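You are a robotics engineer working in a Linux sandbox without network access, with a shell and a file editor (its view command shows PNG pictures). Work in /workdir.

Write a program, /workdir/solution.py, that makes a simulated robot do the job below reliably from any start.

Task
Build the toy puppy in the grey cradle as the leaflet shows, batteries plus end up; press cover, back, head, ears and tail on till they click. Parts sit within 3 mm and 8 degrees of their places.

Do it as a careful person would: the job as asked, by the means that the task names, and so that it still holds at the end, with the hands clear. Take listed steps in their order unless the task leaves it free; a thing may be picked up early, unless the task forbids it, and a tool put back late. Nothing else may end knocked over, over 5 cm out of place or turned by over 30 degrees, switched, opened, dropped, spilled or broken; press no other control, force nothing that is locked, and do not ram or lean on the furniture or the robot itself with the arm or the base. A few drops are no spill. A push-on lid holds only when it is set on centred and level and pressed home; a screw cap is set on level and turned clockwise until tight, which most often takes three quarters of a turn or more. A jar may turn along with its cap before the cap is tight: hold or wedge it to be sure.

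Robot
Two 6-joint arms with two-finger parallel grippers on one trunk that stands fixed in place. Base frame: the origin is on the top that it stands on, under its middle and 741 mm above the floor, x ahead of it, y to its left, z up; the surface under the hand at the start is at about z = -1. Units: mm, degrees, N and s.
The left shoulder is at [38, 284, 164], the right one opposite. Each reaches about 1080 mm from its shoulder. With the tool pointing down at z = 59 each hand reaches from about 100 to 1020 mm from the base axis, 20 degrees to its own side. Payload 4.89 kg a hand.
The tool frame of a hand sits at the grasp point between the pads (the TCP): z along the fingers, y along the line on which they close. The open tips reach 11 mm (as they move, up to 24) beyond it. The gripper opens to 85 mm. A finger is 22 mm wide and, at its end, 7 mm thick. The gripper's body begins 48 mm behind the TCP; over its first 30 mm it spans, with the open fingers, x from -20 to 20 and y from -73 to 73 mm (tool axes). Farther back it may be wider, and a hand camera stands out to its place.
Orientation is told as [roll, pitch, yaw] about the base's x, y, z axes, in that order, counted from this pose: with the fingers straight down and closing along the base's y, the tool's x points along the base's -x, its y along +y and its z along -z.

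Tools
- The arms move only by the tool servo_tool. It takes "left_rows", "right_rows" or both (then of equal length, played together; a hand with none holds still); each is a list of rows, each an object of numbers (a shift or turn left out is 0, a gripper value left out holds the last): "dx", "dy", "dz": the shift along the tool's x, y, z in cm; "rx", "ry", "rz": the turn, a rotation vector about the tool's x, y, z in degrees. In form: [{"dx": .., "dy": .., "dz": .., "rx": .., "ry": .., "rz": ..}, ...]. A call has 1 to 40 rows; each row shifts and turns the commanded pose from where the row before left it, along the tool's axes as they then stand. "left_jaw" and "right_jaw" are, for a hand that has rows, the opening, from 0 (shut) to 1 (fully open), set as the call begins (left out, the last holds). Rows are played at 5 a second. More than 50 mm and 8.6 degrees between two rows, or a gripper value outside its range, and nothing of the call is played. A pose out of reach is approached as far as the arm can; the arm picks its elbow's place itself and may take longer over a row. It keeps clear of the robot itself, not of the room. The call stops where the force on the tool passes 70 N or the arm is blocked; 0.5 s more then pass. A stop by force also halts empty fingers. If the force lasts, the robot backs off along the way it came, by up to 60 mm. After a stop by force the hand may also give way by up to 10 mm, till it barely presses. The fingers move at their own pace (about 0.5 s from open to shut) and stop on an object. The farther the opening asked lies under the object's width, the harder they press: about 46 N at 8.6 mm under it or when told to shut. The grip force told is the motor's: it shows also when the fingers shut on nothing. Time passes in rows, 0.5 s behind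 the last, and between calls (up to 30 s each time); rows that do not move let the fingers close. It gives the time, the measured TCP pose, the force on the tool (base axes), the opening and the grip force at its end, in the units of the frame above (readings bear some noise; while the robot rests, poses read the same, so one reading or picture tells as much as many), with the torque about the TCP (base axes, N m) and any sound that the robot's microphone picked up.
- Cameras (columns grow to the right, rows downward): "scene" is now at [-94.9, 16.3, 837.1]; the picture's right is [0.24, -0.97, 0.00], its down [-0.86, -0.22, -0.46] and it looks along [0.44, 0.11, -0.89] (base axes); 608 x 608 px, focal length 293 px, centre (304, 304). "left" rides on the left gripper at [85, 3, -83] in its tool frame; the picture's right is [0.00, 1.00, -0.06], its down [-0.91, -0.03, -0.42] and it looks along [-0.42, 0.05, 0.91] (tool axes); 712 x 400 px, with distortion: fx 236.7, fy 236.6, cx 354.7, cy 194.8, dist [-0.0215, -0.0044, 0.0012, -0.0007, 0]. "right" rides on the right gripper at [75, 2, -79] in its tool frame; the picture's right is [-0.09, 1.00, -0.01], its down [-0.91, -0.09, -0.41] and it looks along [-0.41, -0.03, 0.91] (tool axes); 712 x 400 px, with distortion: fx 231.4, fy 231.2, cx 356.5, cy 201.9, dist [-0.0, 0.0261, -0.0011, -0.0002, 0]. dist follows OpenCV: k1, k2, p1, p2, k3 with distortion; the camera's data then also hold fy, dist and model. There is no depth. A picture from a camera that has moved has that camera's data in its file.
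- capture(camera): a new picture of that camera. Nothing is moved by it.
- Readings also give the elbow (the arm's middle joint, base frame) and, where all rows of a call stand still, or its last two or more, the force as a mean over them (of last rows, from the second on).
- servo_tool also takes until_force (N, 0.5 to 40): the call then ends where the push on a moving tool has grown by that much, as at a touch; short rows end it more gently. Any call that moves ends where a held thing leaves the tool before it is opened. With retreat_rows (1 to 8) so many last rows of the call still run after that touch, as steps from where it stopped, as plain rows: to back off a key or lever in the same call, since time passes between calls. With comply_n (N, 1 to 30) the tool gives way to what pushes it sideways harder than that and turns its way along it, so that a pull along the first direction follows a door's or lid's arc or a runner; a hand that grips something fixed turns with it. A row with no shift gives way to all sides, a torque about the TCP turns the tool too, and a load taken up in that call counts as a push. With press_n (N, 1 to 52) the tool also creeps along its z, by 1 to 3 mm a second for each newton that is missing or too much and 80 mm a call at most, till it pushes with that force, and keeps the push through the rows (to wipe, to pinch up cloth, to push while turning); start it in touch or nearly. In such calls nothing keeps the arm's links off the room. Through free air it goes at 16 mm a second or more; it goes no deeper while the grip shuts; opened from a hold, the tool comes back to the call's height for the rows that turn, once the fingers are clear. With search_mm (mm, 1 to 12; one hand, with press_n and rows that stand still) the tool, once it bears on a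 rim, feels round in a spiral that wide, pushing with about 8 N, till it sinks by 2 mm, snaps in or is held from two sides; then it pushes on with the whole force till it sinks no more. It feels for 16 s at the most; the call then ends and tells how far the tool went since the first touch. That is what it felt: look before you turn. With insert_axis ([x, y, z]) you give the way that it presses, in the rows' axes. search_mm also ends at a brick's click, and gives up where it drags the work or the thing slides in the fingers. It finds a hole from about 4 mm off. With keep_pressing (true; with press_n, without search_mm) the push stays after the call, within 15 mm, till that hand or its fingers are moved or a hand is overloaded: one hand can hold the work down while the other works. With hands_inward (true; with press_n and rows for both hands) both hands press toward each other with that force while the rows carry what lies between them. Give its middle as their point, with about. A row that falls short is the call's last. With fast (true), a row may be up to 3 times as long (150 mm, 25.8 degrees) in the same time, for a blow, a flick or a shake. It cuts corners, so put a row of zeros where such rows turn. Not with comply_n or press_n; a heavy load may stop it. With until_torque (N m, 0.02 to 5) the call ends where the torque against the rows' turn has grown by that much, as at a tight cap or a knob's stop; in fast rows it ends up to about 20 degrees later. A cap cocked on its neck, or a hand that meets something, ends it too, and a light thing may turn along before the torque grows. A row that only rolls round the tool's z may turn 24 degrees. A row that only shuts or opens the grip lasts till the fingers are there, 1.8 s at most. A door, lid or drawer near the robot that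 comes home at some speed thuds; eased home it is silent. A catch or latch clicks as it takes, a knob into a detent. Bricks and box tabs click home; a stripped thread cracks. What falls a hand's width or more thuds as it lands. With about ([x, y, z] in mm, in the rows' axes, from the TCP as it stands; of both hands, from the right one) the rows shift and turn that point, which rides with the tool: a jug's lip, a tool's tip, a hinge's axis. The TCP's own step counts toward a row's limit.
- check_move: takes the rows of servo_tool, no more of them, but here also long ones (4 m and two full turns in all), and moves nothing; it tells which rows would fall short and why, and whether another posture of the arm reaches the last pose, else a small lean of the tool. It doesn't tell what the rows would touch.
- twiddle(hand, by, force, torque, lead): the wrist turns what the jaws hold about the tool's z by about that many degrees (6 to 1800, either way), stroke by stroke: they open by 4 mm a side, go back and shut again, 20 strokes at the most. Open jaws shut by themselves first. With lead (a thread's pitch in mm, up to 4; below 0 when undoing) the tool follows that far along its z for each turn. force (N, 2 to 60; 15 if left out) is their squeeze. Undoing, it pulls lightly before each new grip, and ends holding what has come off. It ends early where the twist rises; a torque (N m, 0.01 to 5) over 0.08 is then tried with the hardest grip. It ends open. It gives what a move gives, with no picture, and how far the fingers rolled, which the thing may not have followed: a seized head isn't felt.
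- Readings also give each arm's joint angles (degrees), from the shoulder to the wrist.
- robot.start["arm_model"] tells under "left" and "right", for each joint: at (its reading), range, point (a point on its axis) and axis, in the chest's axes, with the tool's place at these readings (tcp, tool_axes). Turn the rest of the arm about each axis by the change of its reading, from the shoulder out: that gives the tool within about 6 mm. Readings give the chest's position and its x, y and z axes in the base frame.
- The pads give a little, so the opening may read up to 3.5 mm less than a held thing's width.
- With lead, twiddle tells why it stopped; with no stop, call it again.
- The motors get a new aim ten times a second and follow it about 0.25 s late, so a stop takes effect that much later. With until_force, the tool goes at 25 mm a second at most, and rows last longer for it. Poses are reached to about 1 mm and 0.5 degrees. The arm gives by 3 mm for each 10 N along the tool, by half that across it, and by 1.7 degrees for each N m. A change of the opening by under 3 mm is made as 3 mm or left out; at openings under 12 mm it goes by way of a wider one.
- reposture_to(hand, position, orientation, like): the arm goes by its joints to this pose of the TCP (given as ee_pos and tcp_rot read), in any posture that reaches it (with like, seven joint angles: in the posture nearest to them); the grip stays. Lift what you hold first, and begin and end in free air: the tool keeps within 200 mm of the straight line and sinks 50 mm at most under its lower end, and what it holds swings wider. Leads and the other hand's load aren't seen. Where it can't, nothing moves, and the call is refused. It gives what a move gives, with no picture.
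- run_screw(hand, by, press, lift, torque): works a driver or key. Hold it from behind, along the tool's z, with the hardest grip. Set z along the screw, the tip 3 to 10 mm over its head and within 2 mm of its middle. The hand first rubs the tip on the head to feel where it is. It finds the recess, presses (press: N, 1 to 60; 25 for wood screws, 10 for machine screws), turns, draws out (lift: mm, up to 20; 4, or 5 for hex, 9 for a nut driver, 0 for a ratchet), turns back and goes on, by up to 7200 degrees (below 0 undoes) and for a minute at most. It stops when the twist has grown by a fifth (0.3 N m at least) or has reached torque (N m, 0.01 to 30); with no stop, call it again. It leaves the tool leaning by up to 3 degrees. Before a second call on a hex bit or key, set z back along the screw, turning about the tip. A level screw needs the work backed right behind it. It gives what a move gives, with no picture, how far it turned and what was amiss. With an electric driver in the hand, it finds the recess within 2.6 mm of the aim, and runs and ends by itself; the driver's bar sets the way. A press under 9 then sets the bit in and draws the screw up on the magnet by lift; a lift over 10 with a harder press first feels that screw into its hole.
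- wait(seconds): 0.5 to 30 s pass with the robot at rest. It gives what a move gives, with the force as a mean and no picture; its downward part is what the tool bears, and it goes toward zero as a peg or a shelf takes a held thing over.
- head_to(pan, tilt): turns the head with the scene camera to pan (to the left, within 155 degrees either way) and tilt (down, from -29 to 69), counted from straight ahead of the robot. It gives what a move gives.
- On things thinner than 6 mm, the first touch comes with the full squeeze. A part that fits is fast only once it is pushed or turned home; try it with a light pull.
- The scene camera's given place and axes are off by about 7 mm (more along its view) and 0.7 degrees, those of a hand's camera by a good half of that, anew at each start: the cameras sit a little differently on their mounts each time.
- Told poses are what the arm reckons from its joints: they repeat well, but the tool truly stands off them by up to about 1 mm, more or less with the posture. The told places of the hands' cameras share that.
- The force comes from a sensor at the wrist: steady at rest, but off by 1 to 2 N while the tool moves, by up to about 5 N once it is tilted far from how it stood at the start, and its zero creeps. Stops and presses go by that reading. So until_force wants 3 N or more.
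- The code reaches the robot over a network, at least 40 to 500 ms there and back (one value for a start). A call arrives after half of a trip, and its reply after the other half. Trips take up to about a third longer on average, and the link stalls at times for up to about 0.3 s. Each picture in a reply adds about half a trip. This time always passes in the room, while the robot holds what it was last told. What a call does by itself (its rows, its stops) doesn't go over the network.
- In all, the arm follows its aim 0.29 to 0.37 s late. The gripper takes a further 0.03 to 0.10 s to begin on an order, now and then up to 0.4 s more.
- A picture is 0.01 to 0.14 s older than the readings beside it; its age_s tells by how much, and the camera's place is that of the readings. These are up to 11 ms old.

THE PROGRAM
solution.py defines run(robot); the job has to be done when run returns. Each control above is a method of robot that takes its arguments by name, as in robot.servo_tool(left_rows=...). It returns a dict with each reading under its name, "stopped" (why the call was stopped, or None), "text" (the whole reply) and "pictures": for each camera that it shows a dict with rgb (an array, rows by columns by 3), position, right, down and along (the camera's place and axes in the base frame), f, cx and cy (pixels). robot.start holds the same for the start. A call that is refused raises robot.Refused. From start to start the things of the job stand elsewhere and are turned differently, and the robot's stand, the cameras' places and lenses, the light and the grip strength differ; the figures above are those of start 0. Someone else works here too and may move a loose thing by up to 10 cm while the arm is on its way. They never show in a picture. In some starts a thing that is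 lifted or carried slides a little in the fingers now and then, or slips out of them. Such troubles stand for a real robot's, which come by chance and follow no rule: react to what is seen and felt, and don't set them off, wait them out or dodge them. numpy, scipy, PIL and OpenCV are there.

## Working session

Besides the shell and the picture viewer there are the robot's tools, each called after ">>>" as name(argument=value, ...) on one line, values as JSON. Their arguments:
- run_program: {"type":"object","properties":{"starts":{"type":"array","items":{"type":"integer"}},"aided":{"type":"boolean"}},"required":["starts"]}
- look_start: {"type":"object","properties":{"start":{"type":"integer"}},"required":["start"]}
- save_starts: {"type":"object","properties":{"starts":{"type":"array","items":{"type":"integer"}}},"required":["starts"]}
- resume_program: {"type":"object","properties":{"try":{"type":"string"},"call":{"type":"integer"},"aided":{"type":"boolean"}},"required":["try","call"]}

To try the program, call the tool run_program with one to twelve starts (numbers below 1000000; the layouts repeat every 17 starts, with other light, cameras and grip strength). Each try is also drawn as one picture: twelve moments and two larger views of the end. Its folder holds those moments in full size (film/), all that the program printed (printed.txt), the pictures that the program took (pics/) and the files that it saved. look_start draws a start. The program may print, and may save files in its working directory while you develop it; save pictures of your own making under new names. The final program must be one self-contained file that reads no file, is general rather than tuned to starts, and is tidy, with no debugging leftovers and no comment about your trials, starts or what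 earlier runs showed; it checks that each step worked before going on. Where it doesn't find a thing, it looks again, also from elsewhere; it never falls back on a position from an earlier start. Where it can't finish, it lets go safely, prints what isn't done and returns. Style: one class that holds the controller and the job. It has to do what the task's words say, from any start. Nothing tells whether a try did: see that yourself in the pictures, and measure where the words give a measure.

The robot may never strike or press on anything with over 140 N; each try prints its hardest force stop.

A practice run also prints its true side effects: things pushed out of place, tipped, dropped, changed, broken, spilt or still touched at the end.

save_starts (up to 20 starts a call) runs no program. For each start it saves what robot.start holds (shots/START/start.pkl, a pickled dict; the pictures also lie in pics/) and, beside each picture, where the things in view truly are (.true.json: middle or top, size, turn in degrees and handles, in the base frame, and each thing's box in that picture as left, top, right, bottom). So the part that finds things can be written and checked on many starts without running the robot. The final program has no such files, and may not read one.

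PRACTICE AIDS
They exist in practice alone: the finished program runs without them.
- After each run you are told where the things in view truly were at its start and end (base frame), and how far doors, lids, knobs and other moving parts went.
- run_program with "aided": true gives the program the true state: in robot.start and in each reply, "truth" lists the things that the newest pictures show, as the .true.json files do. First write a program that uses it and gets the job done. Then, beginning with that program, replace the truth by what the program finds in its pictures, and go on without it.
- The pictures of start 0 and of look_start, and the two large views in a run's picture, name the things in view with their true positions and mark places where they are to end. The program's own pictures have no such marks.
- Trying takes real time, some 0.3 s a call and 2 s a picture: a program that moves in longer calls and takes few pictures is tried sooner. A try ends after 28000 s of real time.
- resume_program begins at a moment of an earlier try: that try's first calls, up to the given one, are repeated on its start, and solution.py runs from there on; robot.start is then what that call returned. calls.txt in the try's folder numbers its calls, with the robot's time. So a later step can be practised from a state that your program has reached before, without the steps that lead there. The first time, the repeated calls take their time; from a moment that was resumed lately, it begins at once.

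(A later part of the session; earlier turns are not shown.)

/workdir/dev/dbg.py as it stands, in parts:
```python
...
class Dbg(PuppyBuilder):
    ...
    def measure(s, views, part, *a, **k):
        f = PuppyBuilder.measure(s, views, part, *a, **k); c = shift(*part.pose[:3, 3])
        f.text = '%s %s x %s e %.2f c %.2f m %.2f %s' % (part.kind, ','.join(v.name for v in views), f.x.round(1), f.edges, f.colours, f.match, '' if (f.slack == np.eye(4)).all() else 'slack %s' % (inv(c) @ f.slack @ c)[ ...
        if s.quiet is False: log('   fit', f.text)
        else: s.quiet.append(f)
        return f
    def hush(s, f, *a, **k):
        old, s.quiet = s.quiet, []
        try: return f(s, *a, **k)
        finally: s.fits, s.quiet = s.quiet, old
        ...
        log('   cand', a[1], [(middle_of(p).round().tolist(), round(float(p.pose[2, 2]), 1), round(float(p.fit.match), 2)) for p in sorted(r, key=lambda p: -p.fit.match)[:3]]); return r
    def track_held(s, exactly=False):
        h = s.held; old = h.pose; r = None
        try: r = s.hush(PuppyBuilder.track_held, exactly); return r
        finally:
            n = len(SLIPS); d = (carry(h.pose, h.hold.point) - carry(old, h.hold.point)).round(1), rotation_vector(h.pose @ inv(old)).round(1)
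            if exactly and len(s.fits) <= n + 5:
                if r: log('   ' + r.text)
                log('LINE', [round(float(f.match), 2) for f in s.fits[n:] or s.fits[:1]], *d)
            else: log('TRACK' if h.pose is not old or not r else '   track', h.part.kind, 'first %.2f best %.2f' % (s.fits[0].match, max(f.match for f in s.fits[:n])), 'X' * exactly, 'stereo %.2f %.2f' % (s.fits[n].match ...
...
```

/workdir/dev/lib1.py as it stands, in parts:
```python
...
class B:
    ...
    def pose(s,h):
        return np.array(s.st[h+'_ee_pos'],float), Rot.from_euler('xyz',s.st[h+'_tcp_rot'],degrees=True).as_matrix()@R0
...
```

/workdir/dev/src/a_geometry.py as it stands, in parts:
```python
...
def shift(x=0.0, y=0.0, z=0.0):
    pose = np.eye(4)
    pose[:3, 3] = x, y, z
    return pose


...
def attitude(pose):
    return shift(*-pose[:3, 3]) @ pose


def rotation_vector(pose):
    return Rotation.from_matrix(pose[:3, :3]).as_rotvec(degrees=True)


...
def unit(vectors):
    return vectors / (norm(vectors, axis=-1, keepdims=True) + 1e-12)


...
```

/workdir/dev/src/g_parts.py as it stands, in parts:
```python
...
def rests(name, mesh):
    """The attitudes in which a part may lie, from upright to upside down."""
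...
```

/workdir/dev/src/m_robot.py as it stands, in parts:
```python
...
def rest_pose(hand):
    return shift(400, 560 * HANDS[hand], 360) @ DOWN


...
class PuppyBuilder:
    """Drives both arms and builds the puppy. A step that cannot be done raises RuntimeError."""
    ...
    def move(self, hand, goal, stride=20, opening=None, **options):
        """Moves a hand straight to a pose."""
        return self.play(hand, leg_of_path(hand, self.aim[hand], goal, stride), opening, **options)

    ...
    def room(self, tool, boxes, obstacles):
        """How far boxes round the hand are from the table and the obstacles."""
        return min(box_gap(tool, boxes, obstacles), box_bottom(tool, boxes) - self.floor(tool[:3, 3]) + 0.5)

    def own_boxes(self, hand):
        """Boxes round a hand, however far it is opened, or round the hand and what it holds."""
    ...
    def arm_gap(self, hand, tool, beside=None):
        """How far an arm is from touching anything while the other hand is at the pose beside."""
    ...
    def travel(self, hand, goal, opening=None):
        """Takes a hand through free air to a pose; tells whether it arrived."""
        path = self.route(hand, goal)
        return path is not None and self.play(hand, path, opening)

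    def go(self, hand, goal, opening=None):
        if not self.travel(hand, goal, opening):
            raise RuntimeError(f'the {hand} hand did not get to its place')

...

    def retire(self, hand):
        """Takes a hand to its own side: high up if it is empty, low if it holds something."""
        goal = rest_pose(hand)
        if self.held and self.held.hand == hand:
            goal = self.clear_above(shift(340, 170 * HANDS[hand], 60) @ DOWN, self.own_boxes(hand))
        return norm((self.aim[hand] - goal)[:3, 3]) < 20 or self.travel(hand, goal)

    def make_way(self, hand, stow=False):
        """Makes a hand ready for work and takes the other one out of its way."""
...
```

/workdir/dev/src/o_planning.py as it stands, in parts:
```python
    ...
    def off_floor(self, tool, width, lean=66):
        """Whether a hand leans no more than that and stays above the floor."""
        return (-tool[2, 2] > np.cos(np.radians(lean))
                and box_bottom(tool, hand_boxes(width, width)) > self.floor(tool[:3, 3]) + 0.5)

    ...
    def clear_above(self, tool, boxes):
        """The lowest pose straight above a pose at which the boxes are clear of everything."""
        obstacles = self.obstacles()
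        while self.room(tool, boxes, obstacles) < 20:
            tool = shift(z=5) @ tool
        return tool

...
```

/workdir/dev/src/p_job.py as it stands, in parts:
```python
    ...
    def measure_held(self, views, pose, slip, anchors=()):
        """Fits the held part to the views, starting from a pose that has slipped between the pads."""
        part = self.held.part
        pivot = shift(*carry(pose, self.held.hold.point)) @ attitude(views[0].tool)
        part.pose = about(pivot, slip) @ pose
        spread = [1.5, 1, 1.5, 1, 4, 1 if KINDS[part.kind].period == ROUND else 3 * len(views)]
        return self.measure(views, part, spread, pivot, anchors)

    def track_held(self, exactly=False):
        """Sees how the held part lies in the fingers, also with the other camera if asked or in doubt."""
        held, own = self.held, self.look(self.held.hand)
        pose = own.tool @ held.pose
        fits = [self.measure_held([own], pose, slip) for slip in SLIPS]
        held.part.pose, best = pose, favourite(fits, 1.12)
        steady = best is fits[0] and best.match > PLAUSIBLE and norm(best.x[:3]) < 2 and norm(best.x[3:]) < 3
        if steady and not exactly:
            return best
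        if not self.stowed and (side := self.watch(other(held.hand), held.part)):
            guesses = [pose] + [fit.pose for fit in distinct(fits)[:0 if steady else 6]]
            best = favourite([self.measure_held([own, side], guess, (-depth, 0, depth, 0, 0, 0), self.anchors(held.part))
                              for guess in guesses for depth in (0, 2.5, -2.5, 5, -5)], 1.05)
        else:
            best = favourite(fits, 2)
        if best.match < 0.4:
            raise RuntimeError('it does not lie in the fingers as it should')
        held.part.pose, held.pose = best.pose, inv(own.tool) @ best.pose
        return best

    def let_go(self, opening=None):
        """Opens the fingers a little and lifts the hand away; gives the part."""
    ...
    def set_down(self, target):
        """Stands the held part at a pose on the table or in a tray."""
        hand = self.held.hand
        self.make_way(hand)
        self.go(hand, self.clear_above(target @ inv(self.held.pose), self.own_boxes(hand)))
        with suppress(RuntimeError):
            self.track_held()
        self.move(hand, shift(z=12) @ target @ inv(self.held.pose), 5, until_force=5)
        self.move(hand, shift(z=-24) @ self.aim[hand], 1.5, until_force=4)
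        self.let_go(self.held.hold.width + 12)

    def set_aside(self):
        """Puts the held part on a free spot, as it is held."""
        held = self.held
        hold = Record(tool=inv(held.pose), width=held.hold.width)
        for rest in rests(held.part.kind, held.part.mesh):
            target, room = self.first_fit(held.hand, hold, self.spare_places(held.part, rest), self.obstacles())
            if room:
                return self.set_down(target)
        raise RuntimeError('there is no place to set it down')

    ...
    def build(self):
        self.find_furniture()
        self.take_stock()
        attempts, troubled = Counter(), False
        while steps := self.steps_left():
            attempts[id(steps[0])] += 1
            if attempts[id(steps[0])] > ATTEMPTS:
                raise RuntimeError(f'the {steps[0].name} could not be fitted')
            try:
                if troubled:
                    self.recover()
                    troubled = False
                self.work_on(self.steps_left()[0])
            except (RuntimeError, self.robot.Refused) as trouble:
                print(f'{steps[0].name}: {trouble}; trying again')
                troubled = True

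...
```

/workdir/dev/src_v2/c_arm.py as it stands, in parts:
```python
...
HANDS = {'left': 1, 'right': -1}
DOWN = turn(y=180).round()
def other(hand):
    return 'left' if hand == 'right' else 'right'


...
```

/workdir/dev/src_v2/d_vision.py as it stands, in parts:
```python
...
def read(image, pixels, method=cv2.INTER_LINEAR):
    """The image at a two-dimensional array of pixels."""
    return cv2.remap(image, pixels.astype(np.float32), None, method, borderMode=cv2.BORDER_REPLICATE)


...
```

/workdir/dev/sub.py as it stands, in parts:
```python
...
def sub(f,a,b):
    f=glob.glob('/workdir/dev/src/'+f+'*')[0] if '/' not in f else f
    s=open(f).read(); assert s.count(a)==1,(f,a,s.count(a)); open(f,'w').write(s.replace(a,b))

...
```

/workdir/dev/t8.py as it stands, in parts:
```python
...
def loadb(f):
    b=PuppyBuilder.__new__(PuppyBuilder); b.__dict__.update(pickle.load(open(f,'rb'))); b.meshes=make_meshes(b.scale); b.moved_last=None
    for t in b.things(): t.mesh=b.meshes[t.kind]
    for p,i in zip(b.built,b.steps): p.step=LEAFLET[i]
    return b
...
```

```bash
cd /workdir && cp -r dev/src dev/src_v3 && cat dev/sub.py && cat > /tmp/e.py <<'E'
exec(open('/workdir/dev/sub.py').read())
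sub('p_','''        """Fits the held part to the views, starting from a pose that has slipped between the pads."""''',
'''        """Fits the held part to the views from a pose that has slipped; a wide swing counts against the match."""''')
sub('p_','''        return self.measure(views, part, spread, pivot, anchors)
''','''        fit = self.measure(views, part, spread, pivot, anchors)
        swung = norm(rotation_vector(inv(views[0].tool @ self.held.pose) @ fit.pose))
        fit.match /= 1 + max(0, swung - 8) / 55
        return fit
''')
sub('p_','''        hand = self.held.hand
        self.make_way(hand)
        self.go(hand, self.clear_above(target @ inv(self.held.pose), self.own_boxes(hand)))
        with suppress(RuntimeError):
            self.track_held()
        self.move(hand, shift(z=12) @ target @ inv(self.held.pose), 5, until_force=5)
        self.move(hand, shift(z=-24) @ self.aim[hand], 1.5, until_force=4)
        self.let_go(self.held.hold.width + 12)
''','''        held, hand = self.held, self.held.hand
        goal = target @ inv(held.pose)
        self.make_way(hand)
        self.go(hand, self.clear_above(goal, self.own_boxes(hand)))
        self.track_held(least=0)
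        if self.off_floor(target @ inv(held.pose), held.hold.width):
            goal = target @ inv(held.pose)
        if self.move(hand, shift(z=12) @ goal, 5, until_force=5):
            self.move(hand, shift(z=-24) @ self.aim[hand], 1.5, until_force=4)
        self.let_go(held.hold.width + 12)
''')
sub('p_','def track_held(self, exactly=False):','def track_held(self, exactly=False, least=0.4):')
sub('p_','if best.match < 0.4:','if best.match < least:')
sub('p_','''        for rest in rests(held.part.kind, held.part.mesh):
''','''        for rest in rests(held.part.kind, held.part.mesh) + [attitude(DOWN @ held.pose)]:
''')
sub('p_','except (RuntimeError, self.robot.Refused) as trouble:','except (RuntimeError, ValueError, self.robot.Refused) as trouble:')
sub('m_','''        """Moves a hand straight to a pose."""
''','''        """Moves a hand straight to a pose, after the other hand has left if it would be in the way."""
        if self.arm_gap(hand, goal) < min(0, self.arm_gap(hand, goal, rest_pose(other(hand))) - 1):
            self.retire(other(hand))
''')
sub('m_','''    def retire(self, hand):
        """Takes a hand to its own side: high up if it is empty, low if it holds something."""
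        goal = rest_pose(hand)
        if self.held and self.held.hand == hand:
            goal = self.clear_above(shift(340, 170 * HANDS[hand], 60) @ DOWN, self.own_boxes(hand))
        return norm((self.aim[hand] - goal)[:3, 3]) < 20 or self.travel(hand, goal)
''','''    def back_off(self, hand):
        """Moves a hemmed-in hand straight to where its arm has the most room; tells whether it got there."""
        start, boxes, obstacles = self.aim[hand], self.own_boxes(hand), self.obstacles()[::2]
        ways = [unit(np.array(way, float)) for way in itertools.product((-1, 0, 1), (-1, 0, 1), (0, 1)) if any(way)]
        paths = [[shift(*way * length) @ start for length in range(15, 151, 15)] for way in ways]
        paths = [path for path in paths if all(self.room(tool, boxes, obstacles) > 15 for tool in path)]
        gaps = [sum(min(self.arm_gap(hand, tool), 40) for tool in path) for path in paths]
        return bool(paths) and self.play(hand, paths[np.argmax(gaps)], until_force=10)

    def retire(self, hand):
        """Takes a hand to its own side: high up if it is empty, low if it holds something."""
        goal = rest_pose(hand)
        if self.held and self.held.hand == hand:
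            goal = self.clear_above(shift(340, 170 * HANDS[hand], 60) @ DOWN, self.own_boxes(hand))
        return (norm((self.aim[hand] - goal)[:3, 3]) < 20 or self.travel(hand, goal)
                or self.arm_gap(hand, self.aim[hand]) < 5 and self.back_off(hand) and self.travel(hand, goal))
''')
s=open('/workdir/dev/dbg.py').read()
s=s.replace("def track_held(s, exactly=False):","def track_held(s, exactly=False, **k):").replace("s.hush(PuppyBuilder.track_held, exactly)","s.hush(PuppyBuilder.track_held, exactly, **k)")
open('/workdir/dev/dbg.py','w').write(s)
E
python3 /tmp/e.py; cat > /tmp/q.py <<'E'
__name__='x'
exec(open('/workdir/dev/t8.py').read())
b=loadb('runs/024_start46/state_179.pk')
b.readings={'left_grip_width':76,'right_grip_width':76}
def play(h,path,*a,**k):
    print(h,[round(b.arm_gap(h,t)) for t in path],path[-1][:3,3]); b.aim[h]=path[-1]; return True
b.play=play
t=time.time(); b.make_way('right'); print(time.time()-t)
E
python3 /tmp/q.py
```

```text
import glob
def sub(f,a,b):
    f=glob.glob('/workdir/dev/src/'+f+'*')[0] if '/' not in f else f
    s=open(f).read(); assert s.count(a)==1,(f,a,s.count(a)); open(f,'w').write(s.replace(a,b))

def between(f,a,b,new):
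    f=glob.glob('/workdir/dev/src/'+f+'*')[0] if '/' not in f else f
    s=open(f).read(); i=s.index(a); j=s.index(b,i); open(f,'w').write(s[:i]+new+s[j:])
left [-34, -20, -6, 8, 22, 37, 51, 66, 80, 94] [437.17 163.27 266.8 ]
left [94, 94, 109, 110, 110, 110, 110, 110, 111, 111, 111, 112, 112, 113, 114, 114, 115, 116, 117, 117, 117] [400. 560. 360.]
3.475914478302002
```

```bash
cd /workdir && cat > /tmp/e.py <<'E'
exec(open('/workdir/dev/sub.py').read())
sub('p_','''        if self.move(hand, shift(z=12) @ goal, 5, until_force=5):
            self.move(hand, shift(z=-24) @ self.aim[hand], 1.5, until_force=4)
''','''        self.move(hand, shift(z=12) @ goal, 5, until_force=5)
        self.move(hand, shift(z=-12) @ goal, 1.5, until_force=4)
''')
E
python3 /tmp/e.py; bash dev/mk.sh dev/x1.py; cat dev/src/a_geometry.py dev/src/e_furniture.py dev/src/f_finding.py
```

```text
"""Builds the toy puppy in its cradle.

Every part has a small mesh model. The hand cameras are calibrated on the cradle and on
the fingers; parts are found by matching the models' colours and edges in the pictures.
Each part is looked at again before it is gripped, measured in the fingers, lined up with
its seat, put in by feel and checked by camera before the next one is fetched.
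Lengths are in mm, angles in degrees, poses are 4 x 4 matrices.
"""
import itertools
from collections import Counter
from contextlib import suppress
from types import SimpleNamespace as Record

import cv2
import numpy as np
from numpy.linalg import inv, norm
from scipy.spatial import KDTree
from scipy.spatial.distance import cdist
from scipy.spatial.transform import Rotation


# ---------------------------------------------------------------------------- geometry

def shift(x=0.0, y=0.0, z=0.0):
    pose = np.eye(4)
    pose[:3, 3] = x, y, z
    return pose


def turn(x=0.0, y=0.0, z=0.0):
    """The turn by a rotation vector."""
    pose = np.eye(4)
    pose[:3, :3] = cv2.Rodrigues(np.radians([x, y, z]))[0]
    return pose


def twist(six):
    return shift(*six[:3]) @ turn(*six[3:6])


def about(pivot, six):
    """The motion that shifts and turns along and about the axes of a pivot."""
    return pivot @ twist(six) @ inv(pivot)


def nudged(pose, six):
    """A pose shifted along the outer axes and turned about its own origin."""
    return shift(*pose[:3, 3]) @ twist(six) @ attitude(pose)


def attitude(pose):
    return shift(*-pose[:3, 3]) @ pose


def rotation_vector(pose):
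    return Rotation.from_matrix(pose[:3, :3]).as_rotvec(degrees=True)


def carry(pose, points):
    return np.asarray(points) @ pose[:3, :3].T + pose[:3, 3]


def unit(vectors):
    return vectors / (norm(vectors, axis=-1, keepdims=True) + 1e-12)


def wrap(angle):
    return (angle + 180) % 360 - 180


def heading(pose):
    return np.degrees(np.arctan2(pose[1, 0], pose[0, 0]))


def swing(start, end):
    """The rotation vector of the shortest turn from one direction to another."""
    axis = np.cross(start, end)
    angle = np.degrees(np.arctan2(norm(axis), np.dot(start, end)))
    return angle * (unit(axis) if norm(axis) > 1e-9 else np.array([1.0, 0.0, 0.0]))


# ------------------------------------------------------------------ cradle, trays, leaflet

CELL = 3.0
RIM = 12.6
TABLE = np.stack(np.meshgrid(np.arange(0, 660, CELL), np.arange(-720, 720, CELL), [0.0], indexing='ij'),
                 -1)[:, :, 0]


def clearance_map(points):
    """How far each cell of TABLE is from the nearest point, seen from above."""
    taken = np.histogram2d(*(points[:, :2] - TABLE[0, 0, :2]).T / CELL, [np.arange(n + 1) - 0.5 for n in TABLE.shape[:2]])[0]
    return CELL * cv2.distanceTransform(np.uint8(taken == 0), cv2.DIST_L2, 5)


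def read_map(values, points):
    return read(values, (points - TABLE[0, 0])[..., 1::-1] / CELL)


def edge_map(views, height):
    """Edges seen on a level above the table, as doubled directions on the cells of TABLE."""
    total, cover = 0, 0.3
    for view in views:
        points = carry(inv(view.pose) @ shift(z=height), TABLE)
        pixels = project(view, points)
        shown = in_frame(view, points, pixels)
        shown[shown] = unhidden(view, points[shown], ())
        shown = cv2.erode(shown.astype(np.float32), np.ones((5, 5)))[..., None]
        gx, gy = np.gradient(cv2.GaussianBlur(np.log(read(view.image, pixels) + 12), (0, 0), 0.8), axis=(0, 1))
        doubled = np.stack([(gx * gx - gy * gy).mean(2), (2 * gx * gy).mean(2)], -1)
        total = total + shown * doubled / (norm(doubled, axis=2, keepdims=True) + 0.03 ** 2)
        cover = cover + shown
    return cv2.GaussianBlur((total / cover).astype(np.float32), (0, 0), 1)


def outline_votes(edges, corners, yaw):
    """How well a chain of lines, turned by yaw, lies on the edges when put at each cell."""
    corners = carry(turn(z=yaw), corners)[:, :2] / CELL
    half = int(abs(corners).max()) + 2
    kernel = np.zeros((2 * half + 1, 2 * half + 1, 2), np.float32)
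    for a, b in zip(corners, corners[1:]):
        dx, dy = unit(b - a)
        cells = np.linspace(a, b, int(2 * norm(b - a))).round().astype(int) + half
        np.add.at(kernel, tuple(cells.T), (dy * dy - dx * dx, -2 * dx * dy))
    kernel /= norm(kernel, axis=2).sum()
    return sum(cv2.filter2D(edges[..., i], -1, kernel[..., i], borderType=cv2.BORDER_CONSTANT) for i in (0, 1))


def frame_of(a, b):
    corners = rectangle(-a, a, -b, b, 0)
    return corners + corners[:1]


def best_cell(votes, allowed=True):
    cell = np.unravel_index(np.argmax(np.where(allowed, votes, -9)), votes.shape)
    return votes[cell], TABLE[cell]


def find_cradle(views):
    """The cradle's pose (x toward the robot's left), its scale and how well it matches."""
    guesses = []
    for height in (-5, 5, 15):
        plate, rail = edge_map(views, height), edge_map(views, height + RAIL)
        for yaw, scale in itertools.product(range(60, 121, 4), (0.94, 1.0, 1.06)):
            vote, place = best_cell(outline_votes(plate, frame_of(104 * scale, 56 * scale), yaw)
                                    + 0.6 * outline_votes(rail, frame_of(95 * scale, 15.5 * scale), yaw),
                                    abs(TABLE[..., 1]) < 330)
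            guesses.append((vote, shift(*place[:2], height) @ turn(z=yaw), scale))
    mesh, fits = make_mesh(SOLIDS['cradle']), []
    for _, pose, scale in sorted(guesses, key=lambda guess: -guess[0])[:4]:
        fit = fit_edges([(view, mesh, ()) for view in views],
                        lambda x: [inv(view.pose) @ nudged(pose, x) @ stretch(scale + x[6] / 100) for view in views],
                        [10, 10, 10, 0, 0, 4, 3], (6, 5, 4, 3, 3))
        fits.append((nudged(pose, fit.x), scale + fit.x[6] / 100, fit.weights.mean()))
    return max(fits, key=lambda fit: fit[2])


def stretch(x, y=None, z=None):
    return np.diag([x, y or x, z or x, 1.0])


def find_trays(views, cradle):
    """The two trays beside the cradle, each with its pose and half sizes."""
    rim = cradle[2, 3] + 6
    edges, trays = edge_map(views, rim), []
    votes = {(yaw, half): outline_votes(edges, frame_of(half, half), yaw)
             for yaw in range(0, 90, 3) for half in range(116, 146, 5)}
    for side in (1, -1):
        allowed = norm((TABLE - carry(cradle, (300 * side, 0, 0)))[..., :2], axis=2) < 190
        (_, place), (yaw, half) = max(((best_cell(vote, allowed), key) for key, vote in votes.items()),
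                                      key=lambda guess: guess[0][0])
        trays.append(make_tray(shift(*place[:2], cradle[2, 3] - 7) @ turn(z=yaw), np.array([half, half])))
    return trays


def make_tray(pose, half):
    rim = [np.linspace(a, b, 120) + [0, 0, RIM] for inset in (0, 4)
           for a, b in itertools.pairwise(frame_of(*half - inset))]
    return Record(pose=pose, half=half, rim=carry(pose, np.vstack(rim)))


def fit_tray(tray, views, parts=()):
    """A tray with its pose and size corrected by where its grey meets the table's colour."""
    around, hues, fits = make_tray(tray.pose, tray.half + 25).rim, [], []
    for view in views:
        table = np.median(read(view.tones, project(view, carry(inv(view.pose), around))[None])[0, :, 1:], 0)
        share = np.clip(view.tones[..., 1:] @ table / (table @ table), 0, 1)
        hues.append(Record(**{**vars(view), 'image': np.dstack([30 * share] * 3)}))
    for half in tray.half + np.array([[0], [-11], [11]]):
        mesh = make_mesh([loft([rounded(*half - 1.8, 8, z, 3) for z in (0, RIM)], 'black')])
        mesh.sharp[:] = False
        fit = fit_edges([(view, mesh, parts) for view in hues],
                        lambda x: [inv(view.pose) @ nudged(tray.pose, x) @ stretch(*1 + x[6:] / half, 1)
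                                   for view in views], [8, 8, 0, 0, 0, 3, 8, 8], (14, 12, 9, 6, 4, 3, 2))
        fits.append((fit.weights.mean(), make_tray(nudged(tray.pose, fit.x), half + fit.x[6:])))
    return max(fits, key=lambda fit: fit[0])[1]


def find_leaflet(views, cradle):
    """Points on the leaflet, which leans back from a long straight foot behind the cradle."""
    edges = edge_map(views, cradle[2, 3])
    beyond = TABLE - cradle[:3, 3]
    allowed = (beyond[..., 0] > 130) & (beyond[..., 0] < 290) & (abs(beyond[..., 1]) < 120)
    (_, place), yaw = max(((best_cell(outline_votes(edges, [(0, -200, 0), (0, 200, 0)], yaw), allowed), yaw)
                           for yaw in range(-20, 21, 2)), key=lambda guess: guess[0][0])
    sheet = [(0.6 * z, y, z) for y in range(-250, 251, 20) for z in range(0, 290, 20)]
    return carry(shift(*place[:2], cradle[2, 3]) @ turn(z=yaw), sheet)


# ------------------------------------------------------------------------ finding parts

TONES = {  # least and greatest brightness, redness, yellowness; all logarithmic
    'tan': (3.7, 5.7, 0.21, 0.5), 'orange': (3.7, 5.5, 0.34, 0.7), 'cream': (4.2, 5.7, 0.08, 0.17),
    'brown': (2.8, 4.6, 0.4, 0.5), 'red': (3.2, 4.9, 1.05, 0.58), 'green': (2.6, 4.4, -0.45, 0.11),
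    'yellow': (3.4, 5.2, 0.14, 0.58), 'metal': (4.2, 5.7, 0.03, 0.06), 'pink': (3.7, 5.2, 0.5, 0.38),
    'black': (2.0, 4.2, 0.04, 0.08), 'grey': (4.4, 5.5, 0.0, 0.001), 'white': (4.4, 5.7, 0.02, 0.04)}
CRADLE_TONE = 4.65, -0.05, -0.04


def tones_of(colours):
    return np.log(colours + 8) @ np.float32([[1 / 3, 1, 0.5], [1 / 3, -1, 0.5], [1 / 3, 0, -1]])


def likeness(tones, paints):
    """How well tones suit the named paints, from 0 to 1, in light or in shade."""
    least, most, red, yellow = np.float32([TONES[paint] for paint in paints]).reshape(-1, 4).T
    bright, redness, yellowness = np.moveaxis(tones, -1, 0)
    vivid = np.hypot(red, yellow)
    depth = np.clip((redness * red + yellowness * yellow) / vivid ** 2, 0.7, 1.5)
    off = ((redness - depth * red) ** 2 + (yellowness - depth * yellow) ** 2) / (0.11 + 0.27 * vivid) ** 2
    return 1 / (1 + off + (bright - np.clip(bright, least, most)) ** 2 / 0.4) ** 2


def colour_votes(views, mesh, pose, offsets):
    """How well the contours of a mesh part its own colours from others, at each offset from a pose."""
    total, count = np.zeros(len(offsets)), 10
    for view in views:
        line = outline(view, mesh, inv(view.pose) @ pose, None, 50)
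        points, normals = line.points[line.contour], line.normals[line.contour]
        if len(points):
            points = carry(inv(view.pose), carry(pose, points) + offsets[:, None])
            pixels = project(view, points)
            step = normals * (1 + 1.5 * view.focal[0] / points[..., 2:])
            inner, outer = read(view.tones, pixels - step), read(view.tones, pixels + step)
            contrast = (inner - outer) ** 2 @ np.float32([1, 9, 6])
            shown = in_frame(view, points, pixels)
            total += (shown * likeness(inner, line.paints[line.contour]) * contrast / (contrast + 0.15)).sum(1)
            count = count + shown.sum(1)
    return total / count


def surface_tones(view, mesh, others, seen):
    """The tones and paints of the points that show of a mesh's surface."""
    kept = np.flatnonzero((mesh.normals[mesh.under] * unit(inv(seen)[:3, 3] - mesh.cloud)).sum(1) > 0.3)
    kept = kept[::1 + len(kept) // 300]
    points = carry(seen, mesh.cloud[kept])
    pixels = project(view, points)
    shown = in_frame(view, points, pixels)
    shown[shown] = unhidden(view, points[shown], [Record(mesh=mesh, pose=view.pose @ seen), *others])
    return read(view.tones, pixels[None])[0, shown], mesh.paints[mesh.under[kept[shown]]]


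def guess_poses(views, mesh, rest, places, turns, most):
    """The most promising poses of a mesh that rests in the given way on one of the places."""
    rest = standing(mesh, rest)
    skin = carry(rest, mesh.cloud - 2 * mesh.normals[mesh.under])
    core = np.argsort(norm(skin[:, :2], axis=1))[:96:6]
    promise = sum(likeness(read(view.tones, project(view, carry(inv(view.pose), places[:, None] + skin[core]))),
                           mesh.paints[mesh.under[core]]).sum(1) for view in views)
    places = places[promise >= 0.4 * promise.max()]
    blocks = np.unique((places - places.min(0)) // 90, axis=0, return_inverse=True)[1].ravel()
    votes = np.zeros((len(turns), len(places)))
    for block, (i, yaw) in itertools.product(set(blocks), enumerate(turns)):
        middle = places[blocks == block].mean(0)
        votes[i, blocks == block] = colour_votes(views, mesh, shift(*middle) @ turn(z=yaw) @ rest,
                                                 places[blocks == block] - middle)
    poses = []
    for _ in range(most):
        near = norm(places - places[votes.max(0).argmax()], axis=1) < 6 + mesh.half[0] / 2
        local, votes = votes * near, votes * ~near
        least = 0.7 * local.max()
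        for _ in range(3):
            i, j = np.unravel_index(local.argmax(), local.shape)
            if local[i, j] > least:
                poses.append(shift(*places[j]) @ turn(z=turns[i]) @ rest)
            local[abs(wrap(turns - turns[i])) < 50] = 0
    return poses
```

>>> run_program(starts=[100,101,102,103,104,105,106,107,108,109])

```text
start 100: the program ran to its end; ended at 1196 s after 460 calls; force stops 0; side effects: none; picture: runs/025_start100/film.png
truly, at the start (base frame, mm): belly shell middle [226.0, -414.0, 19.0], turned 89.0 degrees; tested gearbox middle [300.0, -454.0, 38.0], turned 11.0 degrees; green battery middle [393.0, 280.0, 24.0], turned -43.0 degrees; green battery middle [365.0, 213.0, 24.0], turned 143.0 degrees; left leg middle [272.0, 280.0, 37.0], turned -179.0 degrees; left leg middle [280.0, 209.0, 37.0], turned 118.0 degrees; right leg middle [200.0, 298.0, 37.0], turned -101.0 degrees; right leg middle [176.0, 190.0, 37.0], turned -135.0 degrees; red collar middle [374.0, 79.0, 3.0], turned -125.0 degrees; battery cover middle [360.0, 138.0, 8.0], turned 57.0 degrees; back shell middle [389.0, -386.0, 41.0], turned 81.0 degrees; puppy head middle [317.0, -309.0, 25.0], turned 158.0 degrees; puppy tail middle [301.0, 121.0, 22.0], turned -178.0 degrees; puppy leaflet middle [582.0, -182.0, 119.0], turned -84.0 degrees; limb tray middle [275.0, 179.0, 1.0], turned -99.0 degrees
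truly, at the end (base frame, mm): belly shell middle [287.0, -124.0, 63.0], turned -89.0 degrees; left leg middle [252.0, -68.0, 41.0], turned -90.0 degrees; left leg middle [253.0, -173.0, 41.0], turned -88.0 degrees; right leg middle [323.0, -172.0, 41.0], turned -90.0 degrees; right leg middle [322.0, -68.0, 41.0], turned -91.0 degrees; red collar middle [286.0, -68.0, 140.0], turned -134.0 degrees; back shell middle [287.0, -124.0, 115.0], turned -89.0 degrees; puppy head middle [286.0, -57.0, 171.0], turned -89.0 degrees; brown ear middle [300.0, -71.0, 205.0], turned 92.0 degrees; brown ear middle [274.0, -72.0, 206.0], turned 91.0 degrees; puppy tail middle [288.0, -187.0, 159.0], turned -89.0 degrees; body tray middle [308.0, -408.0, 1.0], turned -91.0 degrees
belly: the gearbox beside it has been moved; trying again
The puppy is built.

start 101: the program ran to its end; ended at 1298 s after 440 calls; force stops 0; side effects: none; picture: runs/025_start101/film.png
truly, at the start (base frame, mm): belly shell middle [226.0, 416.0, 24.0], turned -79.0 degrees; tested gearbox middle [313.0, 373.0, 44.0], turned 12.0 degrees; green battery middle [322.0, -103.0, 29.0], turned 66.0 degrees; green battery middle [352.0, -120.0, 29.0], turned -57.0 degrees; left leg middle [174.0, -86.0, 43.0], turned 45.0 degrees; left leg middle [259.0, -83.0, 43.0], turned 84.0 degrees; right leg middle [162.0, -185.0, 43.0], turned 175.0 degrees; right leg middle [225.0, -177.0, 43.0], turned -129.0 degrees; red collar middle [345.0, -271.0, 7.0], turned 76.0 degrees; battery cover middle [355.0, -192.0, 13.0], turned -136.0 degrees; back shell middle [371.0, 481.0, 47.0], turned 106.0 degrees; puppy head middle [287.0, 507.0, 30.0], turned 115.0 degrees; brown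 ear middle [157.0, -263.0, 18.0], turned -12.0 degrees; brown ear middle [208.0, -223.0, 18.0], turned -80.0 degrees; puppy tail middle [271.0, -232.0, 27.0], turned 58.0 degrees; puppy leaflet middle [593.0, 49.0, 127.0], turned -81.0 degrees
truly, at the end (base frame, mm): belly shell middle [292.0, 123.0, 71.0], turned -87.0 degrees; left leg middle [252.0, 181.0, 48.0], turned -87.0 degrees; left leg middle [257.0, 69.0, 48.0], turned -87.0 degrees; right leg middle [326.0, 184.0, 48.0], turned -88.0 degrees; right leg middle [331.0, 73.0, 48.0], turned -87.0 degrees; red collar middle [288.0, 181.0, 153.0], turned -72.0 degrees; back shell middle [292.0, 123.0, 126.0], turned -87.0 degrees; puppy head middle [288.0, 194.0, 186.0], turned -88.0 degrees; brown ear middle [303.0, 179.0, 222.0], turned -87.0 degrees; brown ear middle [275.0, 178.0, 222.0], turned -88.0 degrees; puppy tail middle [295.0, 56.0, 173.0], turned -86.0 degrees; body tray middle [304.0, 443.0, 4.0], turned -71.0 degrees
The puppy is built.

start 102: the program ran to its end; ended at 1087 s after 441 calls; force stops 0; side effects: none; picture: runs/025_start102/film.png
truly, at the start (base frame, mm): belly shell middle [232.0, 371.0, 23.0], turned -77.0 degrees; tested gearbox middle [334.0, 317.0, 41.0], turned 19.0 degrees; green battery middle [435.0, -95.0, 27.0], turned 139.0 degrees; green battery middle [464.0, -125.0, 27.0], turned -83.0 degrees; left leg middle [285.0, -132.0, 40.0], turned 111.0 degrees; left leg middle [295.0, -203.0, 40.0], turned 118.0 degrees; right leg middle [348.0, -90.0, 40.0], turned 12.0 degrees; right leg middle [363.0, -178.0, 40.0], turned -113.0 degrees; red collar middle [442.0, -252.0, 8.0], turned 98.0 degrees; battery cover middle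 [432.0, -200.0, 13.0], turned 13.0 degrees; back shell middle [394.0, 412.0, 44.0], turned 112.0 degrees; puppy head middle [289.0, 448.0, 28.0], turned -28.0 degrees; brown ear middle [286.0, -241.0, 18.0], turned -28.0 degrees; brown ear middle [331.0, -273.0, 18.0], turned -121.0 degrees; puppy tail middle [377.0, -268.0, 26.0], turned 137.0 degrees; puppy leaflet middle [636.0, 19.0, 127.0], turned -92.0 degrees
truly, at the end (base frame, mm): belly shell middle [304.0, 79.0, 66.0], turned -92.0 degrees; left leg middle [269.0, 33.0, 44.0], turned -92.0 degrees; left leg middle [272.0, 133.0, 44.0], turned -91.0 degrees; right leg middle [335.0, 31.0, 44.0], turned -92.0 degrees; right leg middle [339.0, 131.0, 44.0], turned -92.0 degrees; red collar middle [306.0, 131.0, 139.0], turned 103.0 degrees; back shell middle [304.0, 79.0, 115.0], turned -92.0 degrees; puppy head middle [306.0, 143.0, 169.0], turned -91.0 degrees; brown ear middle [318.0, 129.0, 202.0], turned 91.0 degrees; brown ear middle [293.0, 129.0, 202.0], turned 91.0 degrees; puppy tail middle [302.0, 18.0, 157.0], turned -91.0 degrees; body tray middle [319.0, 375.0, 6.0], turned -70.0 degrees
The puppy is built.

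start 103: the program ran to its end; ended at 1138 s after 443 calls; force stops 0; side effects: none; picture: runs/025_start103/film.png
truly, at the start (base frame, mm): belly shell middle [315.0, 422.0, 18.0], turned 58.0 degrees; tested gearbox middle [356.0, 340.0, 38.0], turned 169.0 degrees; green battery middle [360.0, -125.0, 23.0], turned 165.0 degrees; green battery middle [348.0, -183.0, 23.0], turned -156.0 degrees; left leg middle [308.0, -260.0, 37.0], turned -135.0 degrees; left leg middle [246.0, -320.0, 37.0], turned 14.0 degrees; right leg middle [266.0, -213.0, 37.0], turned -23.0 degrees; right leg middle [204.0, -250.0, 37.0], turned 124.0 degrees; red collar middle [469.0, -262.0, 1.0], turned 176.0 degrees; battery cover middle [387.0, -205.0, 6.0], turned -102.0 degrees; back shell middle [452.0, 329.0, 41.0], turned 54.0 degrees; puppy head middle [437.0, 431.0, 24.0], turned -153.0 degrees; brown ear middle [301.0, -392.0, 12.0], turned 79.0 degrees; brown ear middle [372.0, -341.0, 12.0], turned 34.0 degrees; puppy tail middle [380.0, -292.0, 21.0], turned -118.0 degrees; puppy leaflet middle [660.0, 32.0, 119.0], turned -101.0 degrees
truly, at the end (base frame, mm): belly shell middle [332.0, 65.0, 66.0], turned -96.0 degrees; left leg middle [301.0, 129.0, 42.0], turned -96.0 degrees; left leg middle [289.0, 17.0, 42.0], turned -97.0 degrees; right leg middle [364.0, 9.0, 42.0], turned -96.0 degrees; right leg middle [376.0, 121.0, 42.0], turned -96.0 degrees; back shell middle [332.0, 65.0, 122.0], turned -96.0 degrees; puppy head middle [340.0, 136.0, 182.0], turned -96.0 degrees; brown ear middle [353.0, 119.0, 219.0], turned 84.0 degrees; brown ear middle [325.0, 122.0, 219.0], turned 84.0 degrees; puppy tail middle [324.0,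 -3.0, 169.0], turned -97.0 degrees; body tray middle [383.0, 376.0, -2.0], turned -124.0 degrees
The puppy is built.

start 104: the program ran to its end; ended at 1093 s after 472 calls; force stops 0; side effects: none; picture: runs/025_start104/film.png
truly, at the start (base frame, mm): belly shell middle [216.0, 340.0, 15.0], turned 90.0 degrees; tested gearbox middle [310.0, 245.0, 34.0], turned 3.0 degrees; green battery middle [444.0, -174.0, 19.0], turned 83.0 degrees; green battery middle [447.0, -212.0, 19.0], turned 99.0 degrees; left leg middle [234.0, -211.0, 33.0], turned 142.0 degrees; left leg middle [271.0, -279.0, 33.0], turned -2.0 degrees; right leg middle [319.0, -197.0, 33.0], turned -178.0 degrees; right leg middle [322.0, -281.0, 33.0], turned -168.0 degrees; red collar middle [429.0, -348.0, 0.0], turned -133.0 degrees; battery cover middle [440.0, -278.0, 5.0], turned -67.0 degrees; back shell middle [384.0, 331.0, 36.0], turned 79.0 degrees; puppy head middle [303.0, 408.0, 20.0], turned 115.0 degrees; brown ear middle [250.0, -349.0, 9.0], turned 20.0 degrees; brown ear middle [286.0, -346.0, 9.0], turned -91.0 degrees; puppy tail middle [380.0, -364.0, 18.0], turned -22.0 degrees; puppy leaflet middle [632.0, 5.0, 132.0], turned -79.0 degrees
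truly, at the end (base frame, mm): belly shell middle [322.0, 23.0, 58.0], turned -85.0 degrees; left leg middle [283.0, 74.0, 36.0], turned -84.0 degrees; left leg middle [292.0, -27.0, 37.0], turned -86.0 degrees; right leg middle [360.0, -21.0, 36.0], turned -85.0 degrees; red collar middle [317.0, 77.0, 133.0], turned 1.0 degrees; back shell middle [322.0, 23.0, 109.0], turned -85.0 degrees; puppy head middle [317.0, 88.0, 164.0], turned -85.0 degrees; brown ear middle [331.0, 75.0, 197.0], turned -85.0 degrees; brown ear middle [305.0, 73.0, 198.0], turned -85.0 degrees; puppy tail middle [327.0, -39.0, 152.0], turned -85.0 degrees; body tray middle [310.0, 325.0, -3.0], turned -91.0 degrees
The puppy is built.

start 105: the program ran to its end; ended at 1122 s after 466 calls; force stops 0; side effects: none; picture: runs/025_start105/film.png
truly, at the start (base frame, mm): belly shell middle [278.0, 450.0, 23.0], turned 82.0 degrees; tested gearbox middle [337.0, 362.0, 42.0], turned -19.0 degrees; green battery middle [387.0, -126.0, 28.0], turned -164.0 degrees; green battery middle [374.0, -167.0, 28.0], turned 42.0 degrees; left leg middle [302.0, -225.0, 41.0], turned -179.0 degrees; left leg middle [243.0, -231.0, 41.0], turned 42.0 degrees; right leg middle [298.0, -152.0, 41.0], turned 151.0 degrees; right leg middle [206.0, -171.0, 41.0], turned 49.0 degrees; red collar middle [407.0, -295.0, 8.0], turned 78.0 degrees; battery cover middle [394.0, -234.0, 13.0], turned 131.0 degrees; back shell middle [427.0, 384.0, 44.0], turned -103.0 degrees; puppy head middle [356.0, 466.0, 29.0], turned -66.0 degrees; brown ear middle [249.0, -282.0, 18.0], turned 135.0 degrees; puppy tail middle [319.0, -310.0, 26.0], turned 73.0 degrees; puppy leaflet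 middle [625.0, 33.0, 136.0], turned -100.0 degrees; body tray middle [344.0, 413.0, 5.0], turned -109.0 degrees
truly, at the end (base frame, mm): belly shell middle [334.0, 110.0, 67.0], turned -92.0 degrees; left leg middle [301.0, 166.0, 45.0], turned -90.0 degrees; left leg middle [299.0, 63.0, 45.0], turned -92.0 degrees; right leg middle [366.0, 61.0, 45.0], turned -92.0 degrees; right leg middle [370.0, 164.0, 45.0], turned -92.0 degrees; red collar middle [336.0, 164.0, 143.0], turned 87.0 degrees; back shell middle [334.0, 110.0, 118.0], turned -92.0 degrees; puppy head middle [336.0, 175.0, 173.0], turned -91.0 degrees; brown ear middle [349.0, 160.0, 207.0], turned 88.0 degrees; brown ear middle [323.0, 161.0, 207.0], turned -91.0 degrees; puppy tail middle [332.0, 47.0, 161.0], turned -92.0 degrees; body tray middle [344.0, 413.0, 5.0], turned -109.0 degrees
head: it is no longer where it was; trying again
The puppy is built.

start 106: the program ran to its end; ended at 1228 s after 450 calls; force stops 0; side effects: none; picture: runs/025_start106/film.png
truly, at the start (base frame, mm): belly shell middle [274.0, -425.0, 20.0], turned 89.0 degrees; tested gearbox middle [346.0, -484.0, 39.0], turned 3.0 degrees; green battery middle [295.0, 347.0, 25.0], turned 55.0 degrees; green battery middle [319.0, 300.0, 25.0], turned -136.0 degrees; left leg middle [189.0, 196.0, 38.0], turned 113.0 degrees; right leg middle [216.0, 293.0, 38.0], turned 92.0 degrees; right leg middle [246.0, 240.0, 38.0], turned 146.0 degrees; red collar middle [380.0, 163.0, 5.0], turned -148.0 degrees; battery cover middle [349.0, 220.0, 10.0], turned 69.0 degrees; back shell middle [429.0, -412.0, 42.0], turned -95.0 degrees; puppy head middle [357.0, -350.0, 26.0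], turned -105.0 degrees; brown ear middle [203.0, 107.0, 15.0], turned -22.0 degrees; brown ear middle [268.0, 140.0, 15.0], turned -125.0 degrees; puppy tail middle [309.0, 190.0, 23.0], turned -117.0 degrees; body tray middle [348.0, -426.0, 3.0], turned -89.0 degrees
truly, at the end (base frame, mm): belly shell middle [310.0, -84.0, 64.0], turned -85.0 degrees; left leg middle [281.0, -135.0, 42.0], turned -85.0 degrees; left leg middle [271.0, -33.0, 42.0], turned -84.0 degrees; right leg middle [349.0, -129.0, 42.0], turned -85.0 degrees; right leg middle [340.0, -27.0, 42.0], turned -85.0 degrees; red collar middle [305.0, -31.0, 139.0], turned 64.0 degrees; back shell middle [310.0, -84.0, 114.0], turned -85.0 degrees; puppy head middle [305.0, -19.0, 169.0], turned -85.0 degrees; brown ear middle [319.0, -32.0, 203.0], turned -86.0 degrees; brown ear middle [294.0, -34.0, 203.0], turned -86.0 degrees; puppy tail middle [315.0, -146.0, 157.0], turned -85.0 degrees; body tray middle [348.0, -426.0, 3.0], turned -89.0 degrees
The puppy is built.

start 107: the program ran to its end; ended at 1070 s after 460 calls; force stops 0; side effects: none; picture: runs/025_start107/film.png
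truly, at the start (base frame, mm): belly shell middle [229.0, 354.0, 20.0], turned 81.0 degrees; tested gearbox middle [303.0, 288.0, 39.0], turned 165.0 degrees; green battery middle [433.0, -120.0, 24.0], turned 35.0 degrees; green battery middle [437.0, -163.0, 24.0], turned 139.0 degrees; left leg middle [370.0, -181.0, 38.0], turned -134.0 degrees; left leg middle [282.0, -219.0, 38.0], turned 147.0 degrees; right leg middle [368.0, -121.0, 38.0], turned 9.0 degrees; right leg middle [297.0, -122.0, 38.0], turned -121.0 degrees; red collar middle [443.0, -301.0, 4.0], turned -118.0 degrees; battery cover middle [451.0, -215.0, 9.0], turned -11.0 degrees; back shell middle [384.0, 325.0, 42.0], turned -93.0 degrees; puppy head middle [315.0, 399.0, 25.0], turned 87.0 degrees; brown ear middle [288.0, -279.0, 14.0], turned -21.0 degrees; brown ear middle [353.0, -267.0, 14.0], turned -56.0 degrees; puppy tail middle [394.0, -264.0, 23.0], turned -83.0 degrees; puppy leaflet middle [620.0, 34.0, 118.0], turned -87.0 degrees
truly, at the end (base frame, mm): belly shell middle [272.0, 57.0, 66.0], turned -83.0 degrees; left leg middle [243.0, 3.0, 43.0], turned -83.0 degrees; left leg middle [229.0, 110.0, 43.0], turned -82.0 degrees; right leg middle [315.0, 12.0, 43.0], turned -83.0 degrees; right leg middle [301.0, 119.0, 43.0], turned -83.0 degrees; red collar middle [265.0, 113.0, 145.0], turned 157.0 degrees; back shell middle [272.0, 57.0, 119.0], turned -83.0 degrees; puppy head middle [264.0, 125.0, 177.0], turned -83.0 degrees; brown ear middle [280.0, 112.0, 212.0], turned -79.0 degrees; brown ear middle [253.0, 109.0, 212.0], turned -81.0 degrees; puppy tail middle [280.0, -8.0, 164.0], turned -85.0 degrees; body tray middle [308.0, 343.0, 1.0], turned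 -92.0 degrees
collar: it is no longer where it was; trying again
The puppy is built.

start 108: the program ran to its end; ended at 1183 s after 435 calls; force stops 0; side effects: none; picture: runs/025_start108/film.png
truly, at the start (base frame, mm): belly shell middle [233.0, -436.0, 23.0], turned 108.0 degrees; tested gearbox middle [320.0, -467.0, 42.0], turned 10.0 degrees; green battery middle [304.0, 257.0, 28.0], turned -75.0 degrees; green battery middle [329.0, 212.0, 28.0], turned 153.0 degrees; left leg middle [149.0, 210.0, 41.0], turned 98.0 degrees; left leg middle [242.0, 171.0, 41.0], turned -25.0 degrees; right leg middle [219.0, 249.0, 41.0], turned -155.0 degrees; right leg middle [186.0, 113.0, 41.0], turned -59.0 degrees; red collar middle [391.0, 113.0, 7.0], turned -160.0 degrees; battery cover middle [367.0, 175.0, 12.0], turned 47.0 degrees; back shell middle [388.0, -412.0, 45.0], turned 95.0 degrees; puppy head middle [286.0, -335.0, 29.0], turned 161.0 degrees; puppy tail middle [300.0, 93.0, 26.0], turned 55.0 degrees; puppy leaflet middle [634.0, -121.0, 123.0], turned -90.0 degrees; limb tray middle [259.0, 150.0, 5.0], turned -67.0 degrees
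truly, at the end (base frame, mm): belly shell middle [309.0, -135.0, 68.0], turned -94.0 degrees; left leg middle [278.0, -76.0, 46.0], turned -92.0 degrees; left leg middle [271.0, -181.0, 46.0], turned -94.0 degrees; right leg middle [348.0, -80.0, 46.0], turned -94.0 degrees; right leg middle [341.0, -186.0, 46.0], turned -94.0 degrees; red collar middle [313.0, -79.0, 146.0], turned -174.0 degrees; back shell middle [309.0, -135.0, 121.0], turned -94.0 degrees; puppy head middle [314.0, -68.0, 178.0], turned -93.0 degrees; brown ear middle [327.0, -83.0, 212.0], turned -90.0 degrees; brown ear middle [300.0, -82.0, 212.0], turned -95.0 degrees; puppy tail middle [305.0, -199.0, 165.0], turned -94.0 degrees; body tray middle [303.0, -422.0, 5.0], turned -83.0 degrees; toy bed middle [300.0, 778.0, 19.0], turned -94.0 degrees
The puppy is built.

start 109: the program ran to its end; ended at 1324 s after 498 calls; force stops 0; side effects: none; picture: runs/025_start109/film.png
truly, at the start (base frame, mm): belly shell middle [115.0, -205.0, 20.0], turned 97.0 degrees; tested gearbox middle [218.0, -258.0, 40.0], turned 11.0 degrees; green battery middle [423.0, 536.0, 25.0], turned -116.0 degrees; green battery middle [433.0, 454.0, 25.0], turned 12.0 degrees; left leg middle [262.0, 515.0, 39.0], turned -28.0 degrees; left leg middle [235.0, 463.0, 39.0], turned 74.0 degrees; right leg middle [335.0, 520.0, 39.0], turned -51.0 degrees; right leg middle [342.0, 434.0, 39.0], turned 9.0 degrees; red collar middle [424.0, 335.0, 3.0], turned -149.0 degrees; battery cover middle [415.0, 410.0, 9.0], turned -136.0 degrees; back shell middle [322.0, -191.0, 43.0], turned 88.0 degrees; puppy head middle [210.0, -121.0, 26.0], turned -82.0 degrees; brown ear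 middle [255.0, 361.0, 14.0], turned -172.0 degrees; brown ear middle [300.0, 375.0, 14.0], turned -176.0 degrees; puppy tail middle [345.0, 366.0, 23.0], turned 164.0 degrees; puppy leaflet middle [625.0, 212.0, 125.0], turned -94.0 degrees
truly, at the end (base frame, mm): belly shell middle [292.0, 126.0, 67.0], turned -92.0 degrees; left leg middle [254.0, 76.0, 44.0], turned -91.0 degrees; left leg middle [256.0, 186.0, 44.0], turned -91.0 degrees; right leg middle [331.0, 185.0, 44.0], turned -91.0 degrees; right leg middle [328.0, 74.0, 44.0], turned -91.0 degrees; back shell middle [292.0, 126.0, 122.0], turned -92.0 degrees; puppy head middle [295.0, 197.0, 182.0], turned -92.0 degrees; brown ear middle [308.0, 181.0, 218.0], turned -91.0 degrees; brown ear middle [281.0, 182.0, 218.0], turned -93.0 degrees; puppy tail middle [290.0, 59.0, 168.0], turned -92.0 degrees; limb tray middle [343.0, 433.0, 0.0], turned -93.0 degrees
belly: the gearbox beside it has been moved; trying again
left leg: it has slid too far in the fingers; trying again
The puppy is built.
```

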